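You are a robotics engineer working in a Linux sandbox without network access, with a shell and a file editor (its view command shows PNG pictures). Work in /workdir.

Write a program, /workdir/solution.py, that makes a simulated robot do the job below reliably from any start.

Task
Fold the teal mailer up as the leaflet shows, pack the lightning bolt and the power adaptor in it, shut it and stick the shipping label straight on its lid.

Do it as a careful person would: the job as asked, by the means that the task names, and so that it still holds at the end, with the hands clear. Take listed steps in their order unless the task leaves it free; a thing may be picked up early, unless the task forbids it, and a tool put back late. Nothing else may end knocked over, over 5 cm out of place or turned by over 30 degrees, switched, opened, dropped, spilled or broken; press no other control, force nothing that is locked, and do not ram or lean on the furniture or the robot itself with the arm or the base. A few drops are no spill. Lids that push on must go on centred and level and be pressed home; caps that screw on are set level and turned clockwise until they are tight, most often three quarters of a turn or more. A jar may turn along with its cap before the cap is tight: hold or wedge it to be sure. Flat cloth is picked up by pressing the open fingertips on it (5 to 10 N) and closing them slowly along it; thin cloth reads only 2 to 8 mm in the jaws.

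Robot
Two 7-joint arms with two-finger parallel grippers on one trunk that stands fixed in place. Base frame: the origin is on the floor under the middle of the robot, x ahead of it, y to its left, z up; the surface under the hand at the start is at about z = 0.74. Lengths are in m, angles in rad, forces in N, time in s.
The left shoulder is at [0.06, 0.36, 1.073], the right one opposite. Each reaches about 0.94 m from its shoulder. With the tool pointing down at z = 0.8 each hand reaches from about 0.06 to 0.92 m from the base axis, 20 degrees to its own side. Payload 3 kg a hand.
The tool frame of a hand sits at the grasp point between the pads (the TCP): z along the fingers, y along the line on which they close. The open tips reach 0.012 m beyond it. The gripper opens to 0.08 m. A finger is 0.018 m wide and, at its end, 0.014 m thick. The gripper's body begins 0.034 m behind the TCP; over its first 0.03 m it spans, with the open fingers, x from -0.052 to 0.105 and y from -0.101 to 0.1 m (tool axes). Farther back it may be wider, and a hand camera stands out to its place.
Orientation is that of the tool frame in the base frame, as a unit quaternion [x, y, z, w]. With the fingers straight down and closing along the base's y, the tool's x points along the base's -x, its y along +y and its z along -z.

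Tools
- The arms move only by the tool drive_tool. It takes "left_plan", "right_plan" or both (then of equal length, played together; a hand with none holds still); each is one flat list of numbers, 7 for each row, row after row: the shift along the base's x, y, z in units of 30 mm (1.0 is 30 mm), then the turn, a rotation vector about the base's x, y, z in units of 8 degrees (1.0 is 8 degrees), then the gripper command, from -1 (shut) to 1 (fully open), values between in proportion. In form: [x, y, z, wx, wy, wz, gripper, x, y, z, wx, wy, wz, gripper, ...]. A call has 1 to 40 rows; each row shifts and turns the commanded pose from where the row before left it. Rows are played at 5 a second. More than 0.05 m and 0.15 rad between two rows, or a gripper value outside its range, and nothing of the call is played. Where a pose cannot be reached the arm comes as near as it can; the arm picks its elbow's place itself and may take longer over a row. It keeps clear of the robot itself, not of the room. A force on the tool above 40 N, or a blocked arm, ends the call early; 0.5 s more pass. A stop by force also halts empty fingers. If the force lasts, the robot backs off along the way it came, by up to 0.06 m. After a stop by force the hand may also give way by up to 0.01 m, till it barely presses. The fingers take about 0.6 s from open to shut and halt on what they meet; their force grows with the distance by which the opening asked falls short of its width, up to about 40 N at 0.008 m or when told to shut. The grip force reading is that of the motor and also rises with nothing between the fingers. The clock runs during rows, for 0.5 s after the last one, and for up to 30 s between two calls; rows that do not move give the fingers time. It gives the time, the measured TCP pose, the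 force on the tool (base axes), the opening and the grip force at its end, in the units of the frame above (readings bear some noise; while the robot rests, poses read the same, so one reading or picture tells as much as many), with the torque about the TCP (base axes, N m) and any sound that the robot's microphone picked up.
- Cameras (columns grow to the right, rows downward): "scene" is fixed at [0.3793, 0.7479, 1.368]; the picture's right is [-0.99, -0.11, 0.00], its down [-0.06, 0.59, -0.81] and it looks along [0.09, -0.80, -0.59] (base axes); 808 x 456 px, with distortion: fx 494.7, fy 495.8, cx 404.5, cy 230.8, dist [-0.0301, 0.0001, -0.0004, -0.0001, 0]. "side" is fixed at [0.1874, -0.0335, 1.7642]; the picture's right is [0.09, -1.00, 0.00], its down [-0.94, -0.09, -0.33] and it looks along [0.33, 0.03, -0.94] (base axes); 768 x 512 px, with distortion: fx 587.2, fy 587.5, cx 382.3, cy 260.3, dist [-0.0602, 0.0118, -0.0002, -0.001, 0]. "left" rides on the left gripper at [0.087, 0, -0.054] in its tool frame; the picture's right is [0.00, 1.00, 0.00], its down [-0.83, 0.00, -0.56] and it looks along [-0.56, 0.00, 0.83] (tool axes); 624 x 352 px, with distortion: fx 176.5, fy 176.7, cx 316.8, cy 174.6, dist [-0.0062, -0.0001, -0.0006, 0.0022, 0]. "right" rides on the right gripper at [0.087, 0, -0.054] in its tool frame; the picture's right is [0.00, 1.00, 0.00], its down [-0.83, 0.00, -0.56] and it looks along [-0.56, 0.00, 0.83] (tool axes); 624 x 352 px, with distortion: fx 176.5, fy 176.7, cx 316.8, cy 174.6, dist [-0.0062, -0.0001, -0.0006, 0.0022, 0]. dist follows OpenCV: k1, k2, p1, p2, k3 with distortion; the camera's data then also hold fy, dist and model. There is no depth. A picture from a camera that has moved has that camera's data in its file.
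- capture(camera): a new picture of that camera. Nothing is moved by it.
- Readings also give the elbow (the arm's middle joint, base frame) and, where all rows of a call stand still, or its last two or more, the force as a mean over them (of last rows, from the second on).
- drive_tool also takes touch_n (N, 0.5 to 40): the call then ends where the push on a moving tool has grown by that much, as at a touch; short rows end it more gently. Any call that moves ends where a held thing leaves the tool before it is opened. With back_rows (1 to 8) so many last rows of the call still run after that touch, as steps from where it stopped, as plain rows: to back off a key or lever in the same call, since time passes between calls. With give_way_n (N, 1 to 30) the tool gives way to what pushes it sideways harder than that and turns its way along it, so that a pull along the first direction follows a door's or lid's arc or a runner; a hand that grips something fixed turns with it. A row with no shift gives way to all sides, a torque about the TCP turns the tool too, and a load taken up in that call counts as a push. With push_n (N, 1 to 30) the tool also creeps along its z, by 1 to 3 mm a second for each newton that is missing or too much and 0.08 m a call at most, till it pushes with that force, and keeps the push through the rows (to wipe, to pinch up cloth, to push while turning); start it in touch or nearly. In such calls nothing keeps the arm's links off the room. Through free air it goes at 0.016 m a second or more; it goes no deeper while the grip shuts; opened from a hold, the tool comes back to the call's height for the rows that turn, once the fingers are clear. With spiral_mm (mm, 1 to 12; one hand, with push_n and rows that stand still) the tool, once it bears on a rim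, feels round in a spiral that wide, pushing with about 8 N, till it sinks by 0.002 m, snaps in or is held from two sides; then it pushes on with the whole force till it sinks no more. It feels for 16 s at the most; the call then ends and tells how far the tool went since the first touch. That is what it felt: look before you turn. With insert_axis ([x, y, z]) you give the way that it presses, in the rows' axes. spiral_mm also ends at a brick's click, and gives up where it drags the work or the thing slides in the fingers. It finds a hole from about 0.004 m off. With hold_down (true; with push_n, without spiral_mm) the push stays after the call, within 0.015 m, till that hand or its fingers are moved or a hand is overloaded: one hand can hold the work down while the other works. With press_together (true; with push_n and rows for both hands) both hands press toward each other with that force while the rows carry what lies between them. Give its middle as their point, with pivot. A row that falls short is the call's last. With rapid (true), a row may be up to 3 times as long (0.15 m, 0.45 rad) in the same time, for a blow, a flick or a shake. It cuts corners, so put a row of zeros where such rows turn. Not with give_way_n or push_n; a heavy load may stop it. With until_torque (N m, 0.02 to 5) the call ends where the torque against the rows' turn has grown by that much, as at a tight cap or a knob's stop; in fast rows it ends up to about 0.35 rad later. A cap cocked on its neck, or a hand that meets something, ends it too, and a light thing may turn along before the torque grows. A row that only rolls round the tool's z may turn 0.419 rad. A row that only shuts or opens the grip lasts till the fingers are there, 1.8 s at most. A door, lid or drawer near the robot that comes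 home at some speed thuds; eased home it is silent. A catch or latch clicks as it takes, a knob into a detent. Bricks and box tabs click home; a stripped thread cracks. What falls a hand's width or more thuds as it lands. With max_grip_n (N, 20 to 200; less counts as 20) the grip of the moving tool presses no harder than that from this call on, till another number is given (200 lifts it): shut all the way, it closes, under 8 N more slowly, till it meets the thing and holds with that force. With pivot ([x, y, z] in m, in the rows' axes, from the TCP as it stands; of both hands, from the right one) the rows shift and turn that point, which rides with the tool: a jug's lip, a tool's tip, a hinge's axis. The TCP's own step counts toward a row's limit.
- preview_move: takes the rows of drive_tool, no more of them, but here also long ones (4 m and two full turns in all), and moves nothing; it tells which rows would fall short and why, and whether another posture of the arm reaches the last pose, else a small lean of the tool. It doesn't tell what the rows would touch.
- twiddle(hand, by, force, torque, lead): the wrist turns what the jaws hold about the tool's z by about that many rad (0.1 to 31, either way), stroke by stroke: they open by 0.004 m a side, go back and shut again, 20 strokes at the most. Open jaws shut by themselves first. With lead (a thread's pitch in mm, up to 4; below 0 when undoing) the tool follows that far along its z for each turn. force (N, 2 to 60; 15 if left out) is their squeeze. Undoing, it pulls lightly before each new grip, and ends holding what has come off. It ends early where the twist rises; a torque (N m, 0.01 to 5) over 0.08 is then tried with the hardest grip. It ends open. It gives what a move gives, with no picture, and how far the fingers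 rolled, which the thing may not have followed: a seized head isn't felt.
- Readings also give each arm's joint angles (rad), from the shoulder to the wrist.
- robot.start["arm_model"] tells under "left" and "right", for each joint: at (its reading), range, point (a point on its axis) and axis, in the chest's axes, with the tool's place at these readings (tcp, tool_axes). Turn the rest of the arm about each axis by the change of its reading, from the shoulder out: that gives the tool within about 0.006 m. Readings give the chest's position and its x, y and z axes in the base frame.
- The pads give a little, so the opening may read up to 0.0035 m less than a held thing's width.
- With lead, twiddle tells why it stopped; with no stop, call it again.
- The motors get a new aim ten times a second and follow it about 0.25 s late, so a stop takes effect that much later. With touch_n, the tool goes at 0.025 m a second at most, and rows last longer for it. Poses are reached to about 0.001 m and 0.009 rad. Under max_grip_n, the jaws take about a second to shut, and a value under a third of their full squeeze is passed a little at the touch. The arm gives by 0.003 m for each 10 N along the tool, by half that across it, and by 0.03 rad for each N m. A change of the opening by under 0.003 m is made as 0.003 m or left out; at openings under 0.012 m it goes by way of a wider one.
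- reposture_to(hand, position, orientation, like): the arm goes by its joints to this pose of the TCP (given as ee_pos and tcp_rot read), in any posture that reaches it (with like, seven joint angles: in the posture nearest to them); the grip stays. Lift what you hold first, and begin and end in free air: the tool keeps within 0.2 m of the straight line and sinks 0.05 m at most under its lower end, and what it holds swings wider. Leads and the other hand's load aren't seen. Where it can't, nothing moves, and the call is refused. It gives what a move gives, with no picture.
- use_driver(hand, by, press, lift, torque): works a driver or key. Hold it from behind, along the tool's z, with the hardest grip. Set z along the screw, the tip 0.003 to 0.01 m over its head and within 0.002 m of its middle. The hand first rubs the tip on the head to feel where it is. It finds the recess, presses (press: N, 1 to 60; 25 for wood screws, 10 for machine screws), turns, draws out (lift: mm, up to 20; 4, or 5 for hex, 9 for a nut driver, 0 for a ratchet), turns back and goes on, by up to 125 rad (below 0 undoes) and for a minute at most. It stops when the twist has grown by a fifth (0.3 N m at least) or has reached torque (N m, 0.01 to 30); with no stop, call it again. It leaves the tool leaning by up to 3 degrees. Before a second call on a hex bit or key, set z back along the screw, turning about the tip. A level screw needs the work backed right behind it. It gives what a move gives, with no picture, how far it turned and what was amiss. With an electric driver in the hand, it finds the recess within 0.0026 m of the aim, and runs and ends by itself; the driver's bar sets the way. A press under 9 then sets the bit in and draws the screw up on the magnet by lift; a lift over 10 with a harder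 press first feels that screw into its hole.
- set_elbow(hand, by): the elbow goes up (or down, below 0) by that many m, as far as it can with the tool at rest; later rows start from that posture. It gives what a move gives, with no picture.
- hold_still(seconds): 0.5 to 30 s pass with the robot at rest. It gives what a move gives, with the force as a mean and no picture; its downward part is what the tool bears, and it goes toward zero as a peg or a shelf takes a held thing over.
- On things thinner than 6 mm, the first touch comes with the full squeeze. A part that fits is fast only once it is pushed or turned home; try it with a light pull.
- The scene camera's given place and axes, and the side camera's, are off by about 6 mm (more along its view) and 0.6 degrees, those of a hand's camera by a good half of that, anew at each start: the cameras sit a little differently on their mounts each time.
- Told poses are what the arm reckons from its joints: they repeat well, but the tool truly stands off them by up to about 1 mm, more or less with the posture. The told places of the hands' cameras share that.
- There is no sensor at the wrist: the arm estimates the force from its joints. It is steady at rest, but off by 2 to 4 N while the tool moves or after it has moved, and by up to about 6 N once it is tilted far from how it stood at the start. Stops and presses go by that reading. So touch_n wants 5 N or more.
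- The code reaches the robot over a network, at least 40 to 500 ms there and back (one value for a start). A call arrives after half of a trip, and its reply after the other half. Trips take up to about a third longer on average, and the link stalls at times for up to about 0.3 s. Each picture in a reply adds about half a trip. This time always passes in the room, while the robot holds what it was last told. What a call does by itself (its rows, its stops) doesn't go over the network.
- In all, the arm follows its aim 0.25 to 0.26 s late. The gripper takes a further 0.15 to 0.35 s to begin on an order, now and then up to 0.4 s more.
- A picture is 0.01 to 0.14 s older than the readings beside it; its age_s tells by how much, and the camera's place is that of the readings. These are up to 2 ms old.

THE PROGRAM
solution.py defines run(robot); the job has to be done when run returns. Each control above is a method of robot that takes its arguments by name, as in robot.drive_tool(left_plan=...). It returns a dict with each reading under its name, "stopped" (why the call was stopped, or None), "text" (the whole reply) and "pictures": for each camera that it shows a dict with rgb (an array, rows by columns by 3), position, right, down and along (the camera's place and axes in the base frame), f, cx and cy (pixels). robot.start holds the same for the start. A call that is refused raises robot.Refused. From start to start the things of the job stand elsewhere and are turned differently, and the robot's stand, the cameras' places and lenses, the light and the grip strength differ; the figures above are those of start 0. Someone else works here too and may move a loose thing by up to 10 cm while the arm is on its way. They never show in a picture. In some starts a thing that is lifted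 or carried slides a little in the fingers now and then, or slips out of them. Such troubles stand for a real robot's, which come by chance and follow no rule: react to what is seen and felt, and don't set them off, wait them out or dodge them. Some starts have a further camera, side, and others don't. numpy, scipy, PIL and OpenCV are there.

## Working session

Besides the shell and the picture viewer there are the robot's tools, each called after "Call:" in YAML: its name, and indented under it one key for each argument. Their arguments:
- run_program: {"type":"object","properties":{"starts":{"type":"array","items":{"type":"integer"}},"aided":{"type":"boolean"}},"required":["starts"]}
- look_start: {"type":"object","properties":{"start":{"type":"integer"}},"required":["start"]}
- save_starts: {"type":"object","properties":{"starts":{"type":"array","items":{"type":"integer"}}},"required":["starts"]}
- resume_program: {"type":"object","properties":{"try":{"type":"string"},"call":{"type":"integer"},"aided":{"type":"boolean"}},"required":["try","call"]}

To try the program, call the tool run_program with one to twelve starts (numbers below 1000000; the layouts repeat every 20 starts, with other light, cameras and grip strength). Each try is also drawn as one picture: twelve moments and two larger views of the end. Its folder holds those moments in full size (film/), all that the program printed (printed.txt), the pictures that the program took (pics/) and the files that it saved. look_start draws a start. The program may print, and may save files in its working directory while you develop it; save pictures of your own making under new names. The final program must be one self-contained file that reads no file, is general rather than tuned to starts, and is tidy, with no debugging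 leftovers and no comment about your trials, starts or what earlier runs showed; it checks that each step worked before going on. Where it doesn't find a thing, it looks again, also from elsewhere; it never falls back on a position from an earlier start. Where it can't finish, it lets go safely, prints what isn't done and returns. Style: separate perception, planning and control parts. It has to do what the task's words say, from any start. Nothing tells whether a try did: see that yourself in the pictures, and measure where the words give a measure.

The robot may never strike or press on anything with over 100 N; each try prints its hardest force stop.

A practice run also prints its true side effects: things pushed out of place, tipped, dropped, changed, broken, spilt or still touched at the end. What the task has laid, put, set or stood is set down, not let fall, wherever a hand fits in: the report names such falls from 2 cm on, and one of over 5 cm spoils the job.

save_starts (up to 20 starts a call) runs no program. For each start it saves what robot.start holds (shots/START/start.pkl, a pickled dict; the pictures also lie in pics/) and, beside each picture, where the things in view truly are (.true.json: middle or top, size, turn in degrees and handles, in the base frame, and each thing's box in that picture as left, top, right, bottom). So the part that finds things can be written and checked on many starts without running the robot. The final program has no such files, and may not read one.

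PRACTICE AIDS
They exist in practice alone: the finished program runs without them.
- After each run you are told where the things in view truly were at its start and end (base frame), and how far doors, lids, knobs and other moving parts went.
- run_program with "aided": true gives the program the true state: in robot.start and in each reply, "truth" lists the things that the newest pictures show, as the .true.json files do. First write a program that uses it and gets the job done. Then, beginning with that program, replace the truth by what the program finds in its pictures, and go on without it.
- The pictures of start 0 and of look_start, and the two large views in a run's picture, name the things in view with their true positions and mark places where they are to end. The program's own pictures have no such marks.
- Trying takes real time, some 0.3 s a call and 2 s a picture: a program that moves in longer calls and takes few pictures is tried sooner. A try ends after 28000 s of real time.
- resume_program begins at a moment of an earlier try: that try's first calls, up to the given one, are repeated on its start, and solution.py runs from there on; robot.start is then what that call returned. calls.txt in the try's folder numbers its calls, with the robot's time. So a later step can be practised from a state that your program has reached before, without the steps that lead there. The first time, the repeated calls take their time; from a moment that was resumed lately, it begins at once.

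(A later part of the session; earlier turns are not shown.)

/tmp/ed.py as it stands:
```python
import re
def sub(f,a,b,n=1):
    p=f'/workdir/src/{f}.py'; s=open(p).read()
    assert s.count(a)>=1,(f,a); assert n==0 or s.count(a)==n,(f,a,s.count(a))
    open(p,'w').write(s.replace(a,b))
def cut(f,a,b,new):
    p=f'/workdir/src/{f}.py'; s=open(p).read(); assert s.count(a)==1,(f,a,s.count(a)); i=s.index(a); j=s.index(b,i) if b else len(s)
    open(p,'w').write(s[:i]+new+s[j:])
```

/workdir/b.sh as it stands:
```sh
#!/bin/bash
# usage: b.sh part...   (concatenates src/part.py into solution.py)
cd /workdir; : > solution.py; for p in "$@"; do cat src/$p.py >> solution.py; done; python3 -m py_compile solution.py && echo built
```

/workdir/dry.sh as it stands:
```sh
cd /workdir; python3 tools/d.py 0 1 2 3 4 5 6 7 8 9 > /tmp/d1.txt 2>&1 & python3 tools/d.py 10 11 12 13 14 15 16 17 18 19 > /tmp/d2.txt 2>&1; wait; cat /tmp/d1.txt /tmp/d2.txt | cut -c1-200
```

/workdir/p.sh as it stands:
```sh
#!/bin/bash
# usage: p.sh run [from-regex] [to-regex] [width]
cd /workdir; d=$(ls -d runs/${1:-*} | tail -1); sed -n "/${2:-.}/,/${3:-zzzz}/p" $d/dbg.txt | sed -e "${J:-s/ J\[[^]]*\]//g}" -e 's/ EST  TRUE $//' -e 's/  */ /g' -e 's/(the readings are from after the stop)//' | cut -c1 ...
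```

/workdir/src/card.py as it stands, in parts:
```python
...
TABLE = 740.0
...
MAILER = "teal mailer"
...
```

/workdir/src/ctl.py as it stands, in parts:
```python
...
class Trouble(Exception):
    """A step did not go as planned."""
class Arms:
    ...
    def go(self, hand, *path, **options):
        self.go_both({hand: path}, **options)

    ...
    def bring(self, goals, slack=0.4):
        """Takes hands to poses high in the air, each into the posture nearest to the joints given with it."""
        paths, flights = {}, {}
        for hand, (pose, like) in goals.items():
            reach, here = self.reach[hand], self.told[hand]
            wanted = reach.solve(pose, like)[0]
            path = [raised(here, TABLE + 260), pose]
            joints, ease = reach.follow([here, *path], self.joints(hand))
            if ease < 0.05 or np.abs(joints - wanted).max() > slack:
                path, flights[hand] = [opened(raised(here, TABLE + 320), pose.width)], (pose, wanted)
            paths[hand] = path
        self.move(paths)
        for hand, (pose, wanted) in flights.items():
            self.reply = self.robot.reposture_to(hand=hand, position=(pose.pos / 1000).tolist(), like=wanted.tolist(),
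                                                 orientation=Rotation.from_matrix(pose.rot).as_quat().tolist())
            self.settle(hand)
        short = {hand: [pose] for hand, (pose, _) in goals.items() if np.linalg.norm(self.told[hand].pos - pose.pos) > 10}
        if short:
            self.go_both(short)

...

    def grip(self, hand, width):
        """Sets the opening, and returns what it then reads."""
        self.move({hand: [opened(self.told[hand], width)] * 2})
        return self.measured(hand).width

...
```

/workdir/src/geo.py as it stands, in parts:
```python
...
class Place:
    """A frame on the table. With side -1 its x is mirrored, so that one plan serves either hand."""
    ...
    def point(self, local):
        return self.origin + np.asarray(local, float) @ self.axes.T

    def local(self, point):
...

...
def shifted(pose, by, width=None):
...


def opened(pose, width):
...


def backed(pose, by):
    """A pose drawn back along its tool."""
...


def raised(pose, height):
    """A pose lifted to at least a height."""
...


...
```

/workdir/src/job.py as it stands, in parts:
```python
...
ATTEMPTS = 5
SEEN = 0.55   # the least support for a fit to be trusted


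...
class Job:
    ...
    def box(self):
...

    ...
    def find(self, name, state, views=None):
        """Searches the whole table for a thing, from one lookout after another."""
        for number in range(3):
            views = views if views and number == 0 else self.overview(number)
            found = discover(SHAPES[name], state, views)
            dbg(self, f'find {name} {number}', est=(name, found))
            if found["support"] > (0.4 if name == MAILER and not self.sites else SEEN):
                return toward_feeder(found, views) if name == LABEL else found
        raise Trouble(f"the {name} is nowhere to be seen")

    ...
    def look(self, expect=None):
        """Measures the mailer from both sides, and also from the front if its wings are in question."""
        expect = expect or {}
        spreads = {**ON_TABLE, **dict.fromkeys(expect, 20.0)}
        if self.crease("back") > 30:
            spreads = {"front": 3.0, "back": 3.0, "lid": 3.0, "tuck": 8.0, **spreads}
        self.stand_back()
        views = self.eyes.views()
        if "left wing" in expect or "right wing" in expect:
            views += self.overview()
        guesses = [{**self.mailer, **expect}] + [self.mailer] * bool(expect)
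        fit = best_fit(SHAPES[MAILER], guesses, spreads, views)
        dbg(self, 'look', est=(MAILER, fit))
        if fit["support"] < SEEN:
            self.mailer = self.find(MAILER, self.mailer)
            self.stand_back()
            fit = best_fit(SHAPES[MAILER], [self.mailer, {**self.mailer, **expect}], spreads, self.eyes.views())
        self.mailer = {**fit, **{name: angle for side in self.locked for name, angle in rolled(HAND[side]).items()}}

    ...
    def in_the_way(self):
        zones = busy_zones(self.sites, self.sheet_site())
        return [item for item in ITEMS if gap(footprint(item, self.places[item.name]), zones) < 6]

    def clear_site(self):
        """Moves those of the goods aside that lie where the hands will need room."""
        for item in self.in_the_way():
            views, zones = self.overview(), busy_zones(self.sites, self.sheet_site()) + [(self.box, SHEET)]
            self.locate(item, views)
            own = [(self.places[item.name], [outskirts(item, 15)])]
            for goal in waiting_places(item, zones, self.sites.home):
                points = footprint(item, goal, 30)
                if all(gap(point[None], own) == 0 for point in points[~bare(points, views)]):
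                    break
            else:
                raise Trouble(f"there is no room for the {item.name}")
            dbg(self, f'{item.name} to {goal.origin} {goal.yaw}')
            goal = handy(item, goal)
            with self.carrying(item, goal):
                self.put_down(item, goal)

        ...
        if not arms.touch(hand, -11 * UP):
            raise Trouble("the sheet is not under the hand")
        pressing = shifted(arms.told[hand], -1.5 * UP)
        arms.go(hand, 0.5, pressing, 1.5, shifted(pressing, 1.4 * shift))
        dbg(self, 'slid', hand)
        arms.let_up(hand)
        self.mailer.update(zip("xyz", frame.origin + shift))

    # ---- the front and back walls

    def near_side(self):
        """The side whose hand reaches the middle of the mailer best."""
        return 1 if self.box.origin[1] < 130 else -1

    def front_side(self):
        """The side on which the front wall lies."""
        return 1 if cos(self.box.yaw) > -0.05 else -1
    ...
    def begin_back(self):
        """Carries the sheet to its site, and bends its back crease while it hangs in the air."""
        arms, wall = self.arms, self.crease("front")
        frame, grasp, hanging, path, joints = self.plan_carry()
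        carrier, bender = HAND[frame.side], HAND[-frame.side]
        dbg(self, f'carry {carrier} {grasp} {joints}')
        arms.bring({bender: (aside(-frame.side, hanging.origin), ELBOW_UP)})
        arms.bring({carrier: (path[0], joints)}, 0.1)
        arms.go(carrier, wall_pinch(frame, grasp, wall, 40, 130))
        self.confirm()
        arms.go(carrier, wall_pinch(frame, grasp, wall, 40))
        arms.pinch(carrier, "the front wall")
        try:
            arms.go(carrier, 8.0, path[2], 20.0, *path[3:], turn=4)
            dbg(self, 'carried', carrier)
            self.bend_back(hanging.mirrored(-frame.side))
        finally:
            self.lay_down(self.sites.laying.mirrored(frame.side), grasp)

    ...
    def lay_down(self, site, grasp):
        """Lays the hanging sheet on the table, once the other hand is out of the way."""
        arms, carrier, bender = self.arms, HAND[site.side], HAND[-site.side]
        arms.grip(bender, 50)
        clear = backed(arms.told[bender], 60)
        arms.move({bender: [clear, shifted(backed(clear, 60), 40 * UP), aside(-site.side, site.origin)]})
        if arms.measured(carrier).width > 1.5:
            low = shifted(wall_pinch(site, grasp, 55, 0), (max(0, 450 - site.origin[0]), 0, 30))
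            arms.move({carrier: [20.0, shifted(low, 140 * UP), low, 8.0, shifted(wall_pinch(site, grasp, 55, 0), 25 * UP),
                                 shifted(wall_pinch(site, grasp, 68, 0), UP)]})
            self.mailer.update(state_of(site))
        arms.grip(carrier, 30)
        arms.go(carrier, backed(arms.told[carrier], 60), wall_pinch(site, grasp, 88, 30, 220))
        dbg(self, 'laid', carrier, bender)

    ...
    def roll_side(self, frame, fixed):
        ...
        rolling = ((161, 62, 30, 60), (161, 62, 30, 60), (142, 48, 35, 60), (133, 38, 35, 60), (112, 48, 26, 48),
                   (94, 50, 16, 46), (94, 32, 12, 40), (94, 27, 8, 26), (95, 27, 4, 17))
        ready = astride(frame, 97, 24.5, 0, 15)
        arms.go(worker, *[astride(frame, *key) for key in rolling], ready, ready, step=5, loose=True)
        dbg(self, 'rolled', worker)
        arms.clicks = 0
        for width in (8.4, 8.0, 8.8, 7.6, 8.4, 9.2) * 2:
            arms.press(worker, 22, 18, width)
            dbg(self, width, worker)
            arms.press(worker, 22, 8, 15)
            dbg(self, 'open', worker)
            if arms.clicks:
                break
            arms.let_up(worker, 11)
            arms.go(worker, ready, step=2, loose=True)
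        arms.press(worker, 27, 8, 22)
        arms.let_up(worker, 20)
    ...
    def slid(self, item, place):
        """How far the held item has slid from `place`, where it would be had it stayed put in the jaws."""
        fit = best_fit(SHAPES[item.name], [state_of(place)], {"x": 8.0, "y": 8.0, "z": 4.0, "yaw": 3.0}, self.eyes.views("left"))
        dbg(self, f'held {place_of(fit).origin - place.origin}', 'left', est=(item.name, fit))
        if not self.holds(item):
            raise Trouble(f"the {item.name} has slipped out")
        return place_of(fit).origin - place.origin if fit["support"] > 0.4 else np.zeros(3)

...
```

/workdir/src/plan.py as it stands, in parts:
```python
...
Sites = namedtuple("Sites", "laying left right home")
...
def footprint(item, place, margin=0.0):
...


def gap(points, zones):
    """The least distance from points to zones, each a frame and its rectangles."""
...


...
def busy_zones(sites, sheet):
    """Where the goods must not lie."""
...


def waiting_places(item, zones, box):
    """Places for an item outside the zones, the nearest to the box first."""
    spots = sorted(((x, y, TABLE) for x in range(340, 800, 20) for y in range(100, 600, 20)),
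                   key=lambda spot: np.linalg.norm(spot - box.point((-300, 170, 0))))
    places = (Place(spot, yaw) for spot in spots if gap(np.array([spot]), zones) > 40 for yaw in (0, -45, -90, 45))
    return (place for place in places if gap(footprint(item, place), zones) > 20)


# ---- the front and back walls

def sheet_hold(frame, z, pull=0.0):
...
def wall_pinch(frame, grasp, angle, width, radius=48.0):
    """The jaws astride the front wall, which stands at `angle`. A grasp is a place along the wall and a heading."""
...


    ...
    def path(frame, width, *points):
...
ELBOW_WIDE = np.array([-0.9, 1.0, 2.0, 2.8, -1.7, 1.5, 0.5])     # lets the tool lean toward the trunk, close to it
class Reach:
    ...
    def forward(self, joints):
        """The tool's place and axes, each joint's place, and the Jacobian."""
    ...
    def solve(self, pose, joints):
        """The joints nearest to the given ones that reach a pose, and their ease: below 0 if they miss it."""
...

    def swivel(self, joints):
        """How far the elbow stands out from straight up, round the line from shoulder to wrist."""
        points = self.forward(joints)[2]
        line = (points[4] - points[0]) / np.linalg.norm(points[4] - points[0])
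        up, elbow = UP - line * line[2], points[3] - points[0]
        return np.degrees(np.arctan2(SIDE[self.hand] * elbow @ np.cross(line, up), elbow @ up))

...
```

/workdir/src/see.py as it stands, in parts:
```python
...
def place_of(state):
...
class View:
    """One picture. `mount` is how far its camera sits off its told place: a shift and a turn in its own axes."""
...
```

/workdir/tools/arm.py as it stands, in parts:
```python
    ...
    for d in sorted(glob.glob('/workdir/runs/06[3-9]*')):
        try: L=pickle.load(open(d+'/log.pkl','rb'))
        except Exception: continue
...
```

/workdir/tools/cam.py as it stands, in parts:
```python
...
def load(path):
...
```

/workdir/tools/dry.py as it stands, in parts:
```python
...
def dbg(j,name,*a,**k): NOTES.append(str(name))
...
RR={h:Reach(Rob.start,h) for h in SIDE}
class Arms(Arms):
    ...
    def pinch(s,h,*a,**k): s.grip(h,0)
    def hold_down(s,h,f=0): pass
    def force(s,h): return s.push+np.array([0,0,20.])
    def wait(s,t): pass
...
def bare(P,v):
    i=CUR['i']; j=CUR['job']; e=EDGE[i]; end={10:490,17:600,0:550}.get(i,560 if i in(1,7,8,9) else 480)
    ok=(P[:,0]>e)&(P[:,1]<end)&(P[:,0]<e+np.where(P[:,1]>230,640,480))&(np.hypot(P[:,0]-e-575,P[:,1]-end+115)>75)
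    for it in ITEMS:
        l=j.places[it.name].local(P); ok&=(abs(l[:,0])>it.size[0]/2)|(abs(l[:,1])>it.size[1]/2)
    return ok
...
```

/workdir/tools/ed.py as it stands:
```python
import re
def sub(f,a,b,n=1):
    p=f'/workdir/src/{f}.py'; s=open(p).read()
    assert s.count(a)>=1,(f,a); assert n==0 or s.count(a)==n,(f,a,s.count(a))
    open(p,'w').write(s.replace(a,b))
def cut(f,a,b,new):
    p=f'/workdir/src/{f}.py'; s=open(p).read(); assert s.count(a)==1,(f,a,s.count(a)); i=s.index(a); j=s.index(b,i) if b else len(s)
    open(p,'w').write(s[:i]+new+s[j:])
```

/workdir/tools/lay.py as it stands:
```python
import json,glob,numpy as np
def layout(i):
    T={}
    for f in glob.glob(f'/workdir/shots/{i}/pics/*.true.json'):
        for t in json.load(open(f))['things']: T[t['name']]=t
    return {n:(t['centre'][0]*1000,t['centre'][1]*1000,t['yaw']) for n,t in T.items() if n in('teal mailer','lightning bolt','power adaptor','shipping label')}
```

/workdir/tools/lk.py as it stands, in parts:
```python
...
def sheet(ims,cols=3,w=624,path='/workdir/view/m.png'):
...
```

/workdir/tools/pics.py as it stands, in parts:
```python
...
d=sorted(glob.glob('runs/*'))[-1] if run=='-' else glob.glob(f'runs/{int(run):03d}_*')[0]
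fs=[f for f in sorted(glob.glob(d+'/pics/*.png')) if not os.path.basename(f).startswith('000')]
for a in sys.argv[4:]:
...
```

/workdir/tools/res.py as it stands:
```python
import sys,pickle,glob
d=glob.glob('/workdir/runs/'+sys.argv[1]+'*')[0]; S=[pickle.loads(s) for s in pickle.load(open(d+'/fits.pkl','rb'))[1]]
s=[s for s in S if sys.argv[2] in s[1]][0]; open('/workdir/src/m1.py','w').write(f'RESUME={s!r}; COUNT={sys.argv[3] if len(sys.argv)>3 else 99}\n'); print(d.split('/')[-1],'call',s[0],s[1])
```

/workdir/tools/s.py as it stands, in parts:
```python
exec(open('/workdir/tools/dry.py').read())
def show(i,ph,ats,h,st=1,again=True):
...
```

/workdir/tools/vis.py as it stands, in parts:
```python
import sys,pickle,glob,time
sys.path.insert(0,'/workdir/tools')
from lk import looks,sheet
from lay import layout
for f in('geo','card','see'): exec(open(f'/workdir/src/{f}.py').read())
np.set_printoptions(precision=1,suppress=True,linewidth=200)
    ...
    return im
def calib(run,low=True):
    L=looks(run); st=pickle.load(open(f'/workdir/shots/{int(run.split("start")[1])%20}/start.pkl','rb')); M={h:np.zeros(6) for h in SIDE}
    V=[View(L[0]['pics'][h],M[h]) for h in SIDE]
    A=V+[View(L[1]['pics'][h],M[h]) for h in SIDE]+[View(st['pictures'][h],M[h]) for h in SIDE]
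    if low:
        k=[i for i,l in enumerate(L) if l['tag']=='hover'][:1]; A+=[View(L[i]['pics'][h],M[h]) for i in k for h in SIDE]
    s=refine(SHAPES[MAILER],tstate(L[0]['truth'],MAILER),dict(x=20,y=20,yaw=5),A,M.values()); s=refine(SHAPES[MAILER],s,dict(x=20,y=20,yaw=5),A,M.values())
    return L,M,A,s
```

View /workdir/runs/073_start5/film.png

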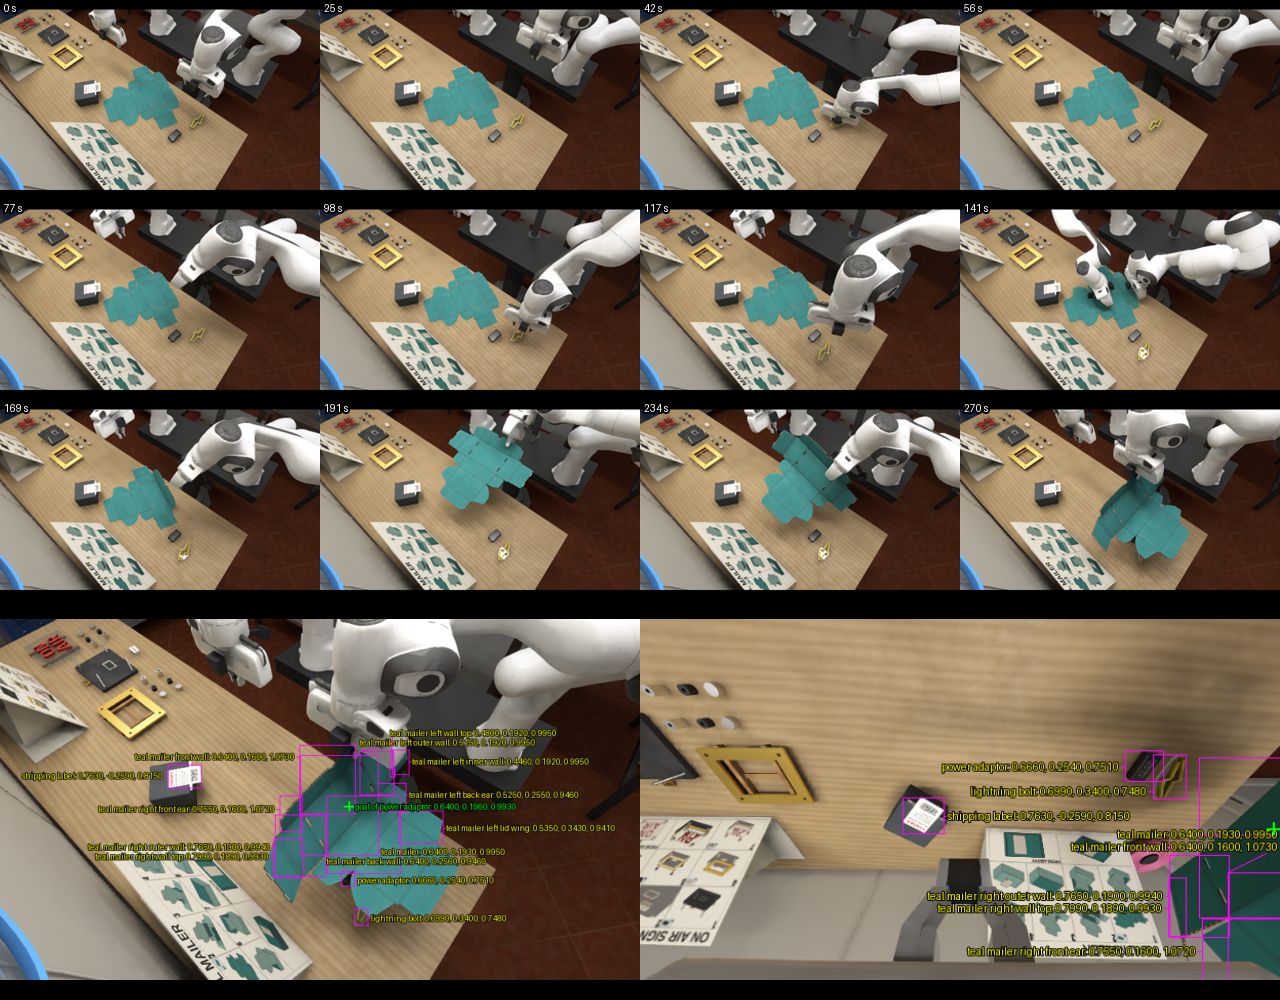

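```bash
cd /workdir; J=s/x/x/ ./p.sh 073_start0 'back wall 0' 'standing' 230; echo; ./p.sh 073_start9 'back wall 0' 'back wall 2' ; ./p.sh 073_start13 'calib' 'room 1'; python3 tools/tl.py runs/073_start9 95 125 | grep -v 'hold_s\|captur' | cut -c1-220
```

```text
120 #79 ==== raising the back wall 0:
120 #79 carry left (60, 0) [-0.7 1.5 1.8 1.5 -1. 1.7 -2.9]:
135 #86 confirm: sup 0.84 at(536,76,140) err(0.3,-1.1,-0.5) EST f=63 TRUE f=62
153 #90 carried: l[131.2 106.2 313.4] w2.7 F[-1.6 1.8 -0.5] J[-1.6 0.7 2.5 2.8 -1.3 0.9 0.2] box[ 28. 97. 259.] -90/17 f=33
157 #93 hanging [ 0.8 0. -2.2] [-90.3 -17. -0. -0.4] 0.95: r[-272.3 165.2 308.2] w80.0 F[-3. -2.4 -0.6] J[ 0.1 0.4 -0.3 2. 1.5 1.8 -0.5] sup 0.95 at(451,20,-90) err(-0.2,0.0,-0.3) EST f=34 TRUE f=33
172 #97 125: l[131.8 106.7 313. ] w2.7 F[ 1.2 2. -2.2] J[-1.6 0.7 2.5 2.8 -1.3 0.9 0.2] r[-54.3 180. 374.9] w2.7 F[-4.4 -3.6 -0.2] J[ 0.4 -0.2 -0.2 2.6 1.7 1.4 -2.7] box[ 28. 97. 261.] -91/13 f=38 l=2
188 #103 TROUBLE a hand fell short of its pose: l[-60.7 -81.2 155.7] w29.6 F[-1.2 -0.9 -0.3] J[-1.7 -0.4 2.4 2.1 -2.9 -0.6 2.1] r[479.7 -55.6 339.8] w0.0 F[ 0.6 -0.6 0.9] J[-0.1 -0.6 -0.2 2.6 -0.1 1.1 -1.8] box[-1. 2. 1.] -90/0 b=
201 #111 look: sup 0.99 at(476,10,-89) err(-1.2,-0.6,0.6) EST b=58 f=62 TRUE b=57 f=62 l=3
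201 #111 ==== standing the walls up 0:

141 #80 ==== raising the back wall 0:
141 #80 carry left (60, 0) [-1.4 1.5 2. 2.9 -1.6 1.4 -0.3]:
152 #83 TROUBLE it found no way there; nothing moved: l[-176.8 -52.7 330.5] w40.0 F[-0.4 -2.1 0.6] r[529.8 99.8 340.6] w0.0 F[-0.1 1.5 0.2] box[-1. 0. 2.] -106/0 f=61
159 #88 look: sup 0.98 at(474,77,-106) err(-0.5,-1.3,-0.5) EST f=61 TRUE f=61
159 #88 ==== raising the back wall 1:
159 #88 carry left (60, 0) [-1.4 1.5 2. 2.9 -1.6 1.4 -0.3]:
170 #91 TROUBLE it found no way there; nothing moved: l[-177.3 -52.4 330.4] w40.0 F[-0.9 -1.9 -0.6] r[530.3 100. 340.3] w0.0 F[ 0.2 0.6 -0.1] box[-1. 0. 2.] -106/0 f=61
178 #96 look: sup 0.99 at(475,76,-106) err(-0.5,-1.6,-0.4) EST f=61 TRUE f=61
178 #96 ==== raising the back wall 2:
21 #15 calibrated {'right': array([-2.1, 2.6, 5.5, 0. , -0.1, 0.1]), 'left': array([ 3. , 5. , -1.6, -0.2, -0.1, -0.4])}: sup 0.95 at(335,-47,-76) err(-0.0,-0.7,-0.4)
21 #15 find lightning bolt 0: sup 0.84 at(584,244,-1) err(-3.5,-0.8,1.1)
21 #15 find power adaptor 0: sup 0.96 at(416,264,-40) err(-1.0,-1.4,-0.5)
21 #15 find shipping label 0: sup 1.00 at(458,-396,-68) err(1.1,-0.5,0.7)
21 #15 edge 228.0 sites [array([443., 10.]), array([475., 10.]), array([475., 100.]), array([475., 10.])]:
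21 #15 ==== making room 0:
29 #19 find lightning bolt 0: sup 0.81 at(585,244,-181) err(-3.4,-1.5,0.6)
29 #19 TROUBLE there is no room for the lightning bolt: l[-255.8 119.1 350.3] w0.0 F[-0.8 0.3 0. ] r[191. 10.1 350.3] w0.0 F[-0.1 -0.7 -0.6] box[-1. 0. 1.] -76/0 
35 #23 look: sup 0.99 at(335,-47,-76) err(0.1,-0.8,-0.3)
35 #23 ==== making room 1:
96 181 drive_ left_p=1 l[ 474.  262. 1070.] F[0.  1.2 0.1] w0.0 J[-1.6  1.3  2.   2.5 -0.9  1.3 -0.7] 
97 187 repost like=[ 0.  -0.5 -0.4  2.5 -0.2  1.1 -1.8] l[ 420.  500. 1080.] F[-0.1  0.6 -0.1] w0.0 J[ 0.  -0.5 -0.4  2.5 -0.2  1.1 -1.8] 
98 188 drive_ right_=1 r[ 474. -108. 1070.] F[ 0.7 -0.7  0.8] w40.0 J[-1.2  1.2  1.9  2.4 -1.   1.2 -0.4] 
99 191 repost like=[-0.5  0.8  1.8  2.3 -1.3  1.5  0.6] r[ 343.   53. 1015.] F[ 1.  -0.1 -1.1] w40.0 J[-0.5  0.8  1.8  2.3 -1.3  1.4  0.6] 
100 192 drive_ right_=4 r[342.  52. 856.] F[ 0.7  1.  -0.4] w40.0 J[-0.2  0.8  1.3  2.3 -1.5  1.3  0.8] 
104 196 drive_ right_=2 r[381.  41. 784.] F[ 0.1  0.7 -0.9] w40.0 J[-0.1  0.9  1.1  2.3 -1.7  1.2  0.8] 
105 198 drive_ right_=2 r[381.  41. 784.] F[ 0.9  1.6 -0.9] w3.0 J[-0.1  0.9  1.1  2.3 -1.7  1.2  0.8] 
106 204 drive_ right_=27 r[ 365.  -40. 1054.] F[ 1.   0.7 -0.9] w3.0 J[-1.   0.9  2.1  2.6 -1.5  1.4  0.3] 
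107 208 drive_ left_p=19 l[ 636.  266. 1047.] F[-3.7  1.7 -1.7] w79.9 J[ 0.1  0.4 -0.4  2.   1.5  1.8 -0.5] 
110 212 drive_ left_p=7 l[636. 136. 948.] F[-2.4  2.3 -0.7] w79.9 J[ 0.2  0.6 -0.2  2.   1.7  1.7 -0.7] 
111 214 drive_ left_p=2 l[636. 136. 948.] F[-2.3  2.1 -0.7] w2.6 J[ 0.2  0.6 -0.2  2.   1.7  1.6 -0.7] 
112 220 drive_ left_p=25 l[ 462.  138. 1115.] F[-0.2  4.1 -1.1] w2.6 J[ 0.3 -0.2 -0.2  2.6  1.6  1.5 -2.7] 
114 227 drive_ left_p=12 l[ 595.  136. 1089.] F[-1.5  2.4 -1.5] w2.6 J[ 0.2  0.2 -0.2  2.2  1.6  1.6 -1.6] 
115 229 drive_ left_p=2 l[ 595.  137. 1089.] F[-1.7  1.6 -3. ] w50.0 J[ 0.2  0.2 -0.2  2.2  1.6  1.6 -1.6] 
116 233 drive_ left_p=18 l[ 421.  521. 1080.] F[-0.5 -0.8  0.1] w0.0 J[-0.1 -0.5 -0.3  2.5 -0.2  1.1 -1.9] 
117 237 drive_ right_=17 r[401. -20. 787.] F[ 0.5 -0.1  0.2] w3.0 J[-0.5  1.   1.2  2.4 -1.9  1.1  0.5] 
118 239 drive_ right_=2 r[401. -21. 787.] F[ 0.5 -0.7  0. ] w30.0 J[-0.5  1.   1.2  2.4 -1.9  1.1  0.5] 
119 241 drive_ right_=5 r[411. -22. 962.] F[-0.5 -0.9 -0.2] w30.0 J[-0.8  1.   1.7  2.3 -1.1  1.3 -0. ] 
120 242 drive_ left_p=5 right_=5 l[ 422.  521. 1080.] F[ 0.2  1.  -0.8] w0.0 J[-0.1 -0.5 -0.3  2.5 -0.2  1.1 -1.9] r[ 475. -145. 1070.] F[ 1.3  1.4 -0.5] w0.0 J[-1.2  1.4  1.9  2.4 -1.   1.3 -0.4] 
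121 247 repost like=[-1.5  1.4  2.   2.4 -1.   1.4 -0.6] l[ 475.  225. 1070.] F[-1.3  2.1 -1.2] w0.0 J[-1.5  1.4  2.   2.4 -0.9  1.3 -0.6] 
125 253 drive_ left_p=13 right_=13 l[477. 242. 902.] F[-0.8  0.9 -0.3] w79.9 J[-1.3  1.2  1.6  2.5 -1.3  1.3 -0.5] r[ 712. -153. 1013.] F[-0.3 -0.2 -0.8] w0.0 J[-0.6  1.3  1.6  1.5 -1.3  1.7 -2.2] 
```

```bash
cd /workdir; cat > tools/rv.py <<'E'
import sys,pickle,glob,json
from PIL import Image
sys.path.insert(0,'/workdir/tools')
from lk import sheet
for f in('geo','card','see','plan'): exec(open(f'/workdir/src/{f}.py').read())
np.set_printoptions(precision=1,suppress=True,linewidth=200)
src=open('/workdir/tools/vis.py').read(); exec(src[src.index('NAMES='):src.index('def calib')])
class Run:
    def __init__(s,name):
        s.d=sorted(glob.glob('/workdir/runs/'+name+'*'))[0]; s.log=pickle.load(open(s.d+'/log.pkl','rb')); s.fits,st,s.M=pickle.load(open(s.d+'/fits.pkl','rb')); s.states=[pickle.loads(x) for x in st]
        s.caps=[i for i,l in enumerate(s.log) if l[0]=='capture']; s.files=sorted(f for f in glob.glob(s.d+'/pics/*.png') if not f.split('/')[-1].startswith('000'))
    def view(s,i):
        f=s.files[s.caps.index(i)]; p=json.load(open(f[:-3]+'json')); p['rgb']=np.array(Image.open(f).convert('RGB')); return View(p,s.M[s.log[i][1]['camera']])
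    def before(s,n,k=2): return [s.view(i) for i in [c for c in s.caps if c<n][-k:]]
def img(v): return np.clip(v.rgb,0,255).astype(np.uint8)
E
cat > /tmp/e.py <<'E'
exec(open('/workdir/tools/rv.py').read())
R=Run('073_start13'); print(R.caps[:8],[f.split('/')[-1] for f in R.files[:8]]); V=R.before(19)
X,Y=np.meshgrid(np.arange(950,150,-2.),np.arange(700,-100,-2.),indexing='ij'); P=np.c_[X.ravel(),Y.ravel(),np.full(X.size,TABLE)]
B=bare(P,V).reshape(X.shape); im=np.dstack([B*200]*3).astype(np.uint8)
S=R.states[1][2]; pl=lambda p:Place(p[1],p[2]); sites=Sites(*map(pl,S['sites'])); box=place_of(S['mailer']); Z=busy_zones(sites,box)
for place,rs in Z:
    l=place.local(P)
    for x0,x1,y0,y1 in rs: im[((l[:,0]>x0)&(l[:,0]<x1)&(l[:,1]>y0)&(l[:,1]<y1)).reshape(X.shape),2]=90
sheet([img(V[1]),im],2)
E
python3 /tmp/e.py
```

```text
[3, 4, 9, 10, 13, 14, 17, 18] ['003_right.png', '004_left.png', '011_right.png', '012_left.png', '015_right.png', '016_left.png', '020_right.png', '021_left.png']
```

View /workdir/view/m.png

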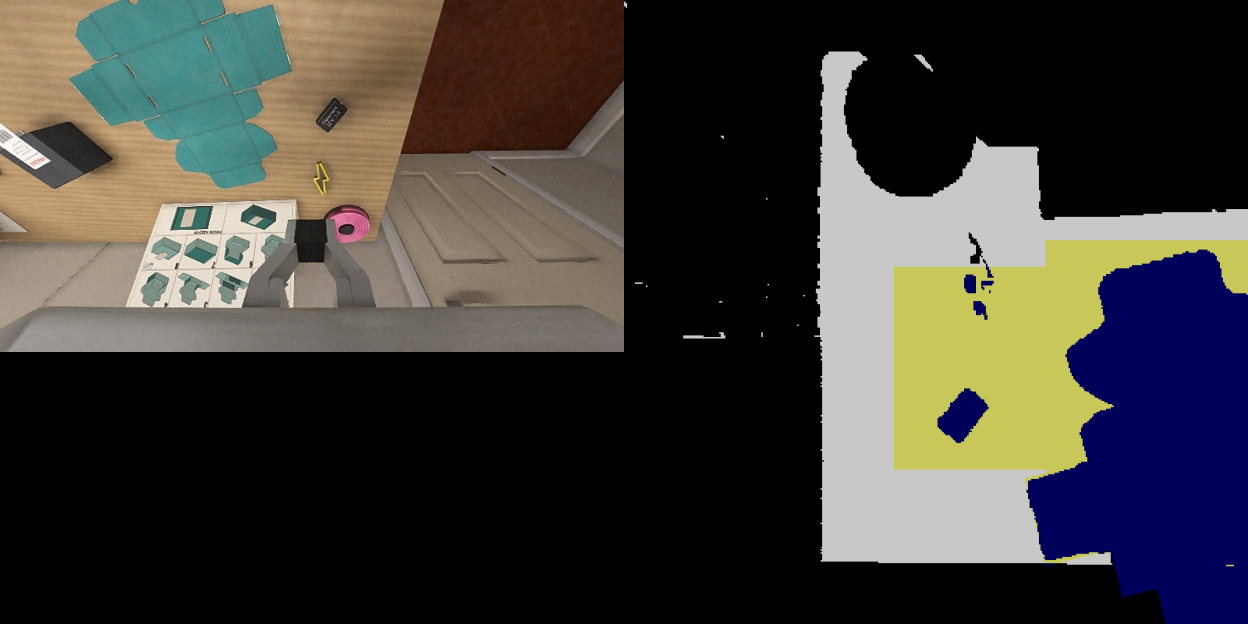

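```bash
cd /workdir; cat > /tmp/e.py <<'E'
exec(open('/workdir/tools/ed.py').read())
cut('plan','def waiting_places','# ---- the front and back walls','''def waiting_places(item, zones, box):
    """Places for an item outside the zones, each with the points that have to be bare table; the roomiest and nearest first."""
    spots = sorted(((x, y, TABLE) for x in range(340, 800, 20) for y in range(100, 600, 20)),
                   key=lambda spot: np.linalg.norm(spot - box.point((-300, 170, 0))))
    places = [Place(spot, yaw) for spot in spots if gap(np.array([spot]), zones) > 25 for yaw in (0, -45, -90, 45)]
    for margin in (30, 20, 11):
        yield from ((place, footprint(item, place, margin)) for place in places if gap(footprint(item, place), zones) > margin - 5)


''')
sub('job','''            for goal in waiting_places(item, zones, self.sites.home):
                points = footprint(item, goal, 30)
''','''            for goal, points in waiting_places(item, zones, self.sites.home):
''')
sub('job','gap(footprint(item, self.places[item.name]), zones) < 6]','gap(footprint(item, self.places[item.name]), zones) < 4]')
sub('job','''            if fit["support"] < SEEN:
                raise Trouble(f"the {item.name} is not where it was")''','''            if fit["support"] < GLIMPSED:
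                raise Trouble(f"the {item.name} is not where it was")''')
sub('job','SEEN = 0.55   # the least support for a fit to be trusted','''SEEN = 0.55       # the least support for a fit to be trusted
GLIMPSED = 0.35   # the same where the thing is partly hidden''')
sub('job','(0.4 if name == MAILER and not self.sites else SEEN)','(GLIMPSED if name == MAILER and not self.sites else SEEN)')
sub('job','if fit["support"] > 0.4 else np.zeros(3)','if fit["support"] > GLIMPSED else np.zeros(3)')
sub('job','''        arms.grip(carrier, 30)
        arms.go(carrier, backed(arms.told[carrier], 60), wall_pinch(site, grasp, 88, 30, 220))
''','''        arms.grip(carrier, 60)
        arms.go(carrier, 12.0, backed(arms.told[carrier], 60), 45.0, wall_pinch(site, grasp, 88, 60, 220))
''')
sub('job','''            dbg(self, 'carried', carrier)
''','''            dbg(self, 'carried', carrier)
            arms.swing_elbow(carrier, ELBOW_WIDE)
            dbg(self, 'swung', carrier)
''')
sub('ctl','''    def grip(self, hand, width):''','''    def swing_elbow(self, hand, like):
        """Moves the elbow toward a posture while the tool stays where it is."""
        reach, joints = self.reach[hand], self.joints(hand)
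        wanted = reach.solve(self.told[hand], np.r_[like[:6], joints[6]])[0]
        rise = reach.forward(wanted)[2][3, 2] - reach.forward(joints)[2][3, 2]
        if abs(rise) > 25:
            self.reply = self.robot.set_elbow(hand=hand, by=float(rise) / 1000)

    def grip(self, hand, width):''')
sub('ctl','''path, flights[hand] = [opened(raised(here, TABLE + 320), pose.width)], (pose, wanted)''','''path, flights[hand] = [opened(raised(here, TABLE + 320), pose.width)], reach.unfolded(pose, wanted)''')
sub('plan','''    def swivel(self, joints):''','''    def unfolded(self, pose, joints):
        """A pose and its joints, moved out from the shoulder if the elbow is nearly folded shut there."""
        outward = (pose.pos - self.points[0]) * (1, 1, 0)
        for _ in range(8):
            if joints[3] > 2.7:
                pose = shifted(pose, outward * 15 / np.linalg.norm(outward))
                joints = self.solve(pose, joints)[0]
        return pose, joints

    def swivel(self, joints):''')
sub('ctl','''        short = {hand: [pose] for hand, (pose, _) in goals.items() if np.linalg.norm(self.told[hand].pos - pose.pos) > 10}''','''        short = {hand: [pose] for hand, (pose, _) in goals.items() if np.linalg.norm(self.told[hand].pos - pose.pos) > 10}''')
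sub('job',"dbg(self, width, worker)","dbg(self, f'press {width}', worker)")
s=open('/workdir/tools/dry.py').read()
s=s.replace("    def hold_down(s,h,f=0): pass","    def hold_down(s,h,f=0): pass\n    def swing_elbow(s,h,like): s.q[h]=RR[h].solve(s.told[h],np.r_[like[:6],s.q[h][6]])[0]")
s=s.replace("end={10:490,17:600,0:550}.get(i,560 if i in(1,7,8,9) else 480)","end={10:490,17:600,0:550,13:448}.get(i,560 if i in(1,7,8,9) else 450)")
open('/workdir/tools/dry.py','w').write(s)
E
python3 /tmp/e.py; bash dry.sh | grep -B1 '^ ' | grep -v '^--'; ./p.sh 073_start0 'standing' zzz 190 | grep -v confirm;  ./p.sh 073_start9 'room 0' 'front wall 0' | grep -v 'find\|look'; python3 tools/tl.py runs/073_start9 100 200 | grep stopped | cut -c1-200
```

```text
0 7s flies 7 rows 2197
  laying the label on: rfold=0.11@take_labe:622
2 9s flies 7 rows 2268
  laying the label on: rease=0.07@take_labe:629 J5:0.06 rfold=0.12@take_labe:622
9 7s flies 7 rows 2117
  raising the back wall: lfold=0.07@begin_bac:245
10 6s flies 13 rows 2118
  packing the lightning bolt: lease=0.07@pack:513 J4:0.37 lfold=0.07@carrying:456
  laying the label on: rfold=0.09@take_labe:622
13 10s flies 11 rows 2184
  raising the front wall: rease=0.05@raise_fro:211 J4:0.03 rfold=0.04@raise_fro:211
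  raising the back wall: lease=0.06@begin_bac:250 J4:0.40
14 7s flies 9 rows 2185
  raising the front wall: rfold=0.09@raise_fro:199
15 6s flies 7 rows 2097
  making room: lease=0.05@pick:444 J2:0.07
17 9s flies 7 rows 2188
  making room: lfold=0.08@pick:444
  laying the label on: rfold=0.07@take_labe:622
19 7s flies 7 rows 2109
  raising the front wall: rfeeder=7@bite:181
201 #111 ==== standing the walls up 0:
224 #120 over: l[-202.6 -0.3 15.1] w80.0 F[-3.8 -2.7 17.1] r[30.1 22.9 44.3] w0.0 F[3. 4. 7.2] box[-1. -2. 1.] -90/0 b=144 f=62 lbe=-16 l=5 rbe=-16
242 #124 over: l[-202.4 1. 15.1] w79.8 F[-0.8 0.5 17. ] r[ 29.7 -18. 45.6] w0.0 F[-0.4 -3.1 8.5] box[-1. 6. 1.] -88/0 b=80 f=143 lbe=-3 lfe=-14 l=5 rbe=-3 rfe=-14
254 #131 look: sup 0.96 at(479,11,-89) err(-1.1,-0.3,0.3) EST b=79 f=82 l=7 TRUE b=80 f=82 lbe=-3 l=5 rbe=-3
254 #131 ==== rolling the left side 0:
264 #138 holding: r[ 64.4 -60.4 53.5] w2.7 F[-1.1 0.8 1.4] box[-0. 1. 2.] -89/0 b=79 f=85 lbe=-3 l=5 rbe=-3
275 #142 dwell: l[-66. -75.5 50.6] w79.8 F[-1.3 0.6 -1.1] box[0. 1. 2.] -90/0 b=76 f=85 lbe=-3 lfe=147 l=5 rbe=-3
287 #144 dwell: l[-111. 31.3 45.3] w79.8 F[-0.4 -2.9 -1.8] box[0. 2. 2.] -91/0 b=71 f=85 lbe=152 lfe=84 l=5 rbe=-3
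302 #153 ears: l[-283.4 -7.7 145.6] w0.0 F[ 2.9 -0.6 0.2] sup 0.84 at(476,10,-90) err(-1.3,-0.1,0.0) EST b=76 f=85 lbe=184 lfe=158 l=7 TRUE b=78 f=85 lfe=84 l=5 rbe=-3
315 #158 raised: l[-114.3 -7.4 103. ] w0.0 F[-1.2 -0.3 1.6] box[0. 2. 2.] -90/0 b=77 f=85 li=4 lo=86 lt=5 l=5 rbe=-3 ri=5
323 #159 rolled: l[-87.2 3.3 39. ] w18.6 F[ 4.3 -4.3 7.8] box[-1. 1. 2.] -90/0 b=78 f=84 li=110 lt=56 l=5 rbe=-3 ri=5
328 #160 8.4: l[-88.8 4.7 35.1] w10.6 F[-6. -1.8 22.1] box[0. 2. 2.] -90/0 b=80 f=84 li=121 lt=55 l=5 rbe=-3 ri=5
328 #160 CRASH Traceback (most recent call last):
 File "solution.py", line 1834, in run
 if not job.perform(step): print('NOT DONE',step.name); dbg(job,'NOT DONE '+step.name); break
 ~~~~~~~~~~~^^^^^^
 File "solution.py", line 1775, in perform
 self.guarded(step.name, step.act)
 ~~~~~~~~~~~~^^^^^^^^^^^^^^^^^^^^^
 File "solution.py", line 1761, in guarded
 act()
 ~~~^^
 File "solution.py", line 1731, in <lambda>
 return Step(f"rolling the {name} side", lambda: self.make_side(number, *(getattr(self.sites, site) for site in sites)),
 ~~~~~~~~~~~~~~^^^^^^^^^^^^^^^^^^^^^^^^^^^^^^^^^^^^^^^^^^^^^^^^^^^^^^^^
 File "solution.py", line 1473, in make_side
 self.roll_side(frame, fixed)
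 ~~~~~~~~~~~~~~^^^^^^^^^^^^^^
 File "solution.py", line 1451, in roll_side
 dbg(self, width, worker)
 ~~~^^^^^^^^^^^^^^^^^^^^^
 File "solution.py", line 1807, in dbg
 if name.startswith('===='): STATES.append((len(LOG)-1,name,{k:v for k,v in vars(job).items() if k not in('arms','eyes','troubles')},job.eyes.mounts)); STATES[-1]=pickle.dumps(plain(STATES[-
 ^^^^^^^^^^^^^^^
AttributeError: 'float' object has no attribute 'startswith'
:
19 #15 ==== making room 0:
28 #19 power adaptor to [680. 260. 740.] 0.0:
39 #24 hover 110: sup 0.71 at(457,389,0) err(2.1,1.1,0.1)
42 #27 hover 40: sup 0.50 at(457,388,-1) err(2.0,0.1,-1.0)
42 #27 TROUBLE the power adaptor is not where it was: l[-295.2 -103.9 52.3] w69.9 F[-0.9 -1.2 0. ] r[318.3 5.3 349.5] w0.0 F[-0.2 0.1 0.4] box[-1. -0. 1.] -106/0 
51 #33 ==== making room 1:
57 #37 power adaptor to [660. 260. 740.] -90.0:
69 #42 hover 110: sup 0.78 at(457,389,0) err(2.0,0.9,0.4)
72 #45 hover 40: sup 0.59 at(457,389,1) err(2.0,1.2,1.2)
77 #47 gripped: l[-295.6 -104.6 22.9] w37.4 F[-0.3 -0.9 0.5] box[-2. -0. 1.] -106/0 
86 #51 low: l[-230.2 127.2 23.1] w37.7 F[ 0.6 -1.5 -0.3] box[-2. -0. 1.] -106/0 
92 #57 ==== raising the front wall 0:
```

```bash
cd /workdir; sed -i 's/except Exception: print(traceback.format_exc()); dbg(job,.CRASH .+traceback.format_exc())/except Exception: print("CRASH"); dbg(job,"CRASH "+traceback.format_exc()[-400:])/' src/dev.py; ./b.sh geo card see plan ctl job dev m1
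```

```text
built
```

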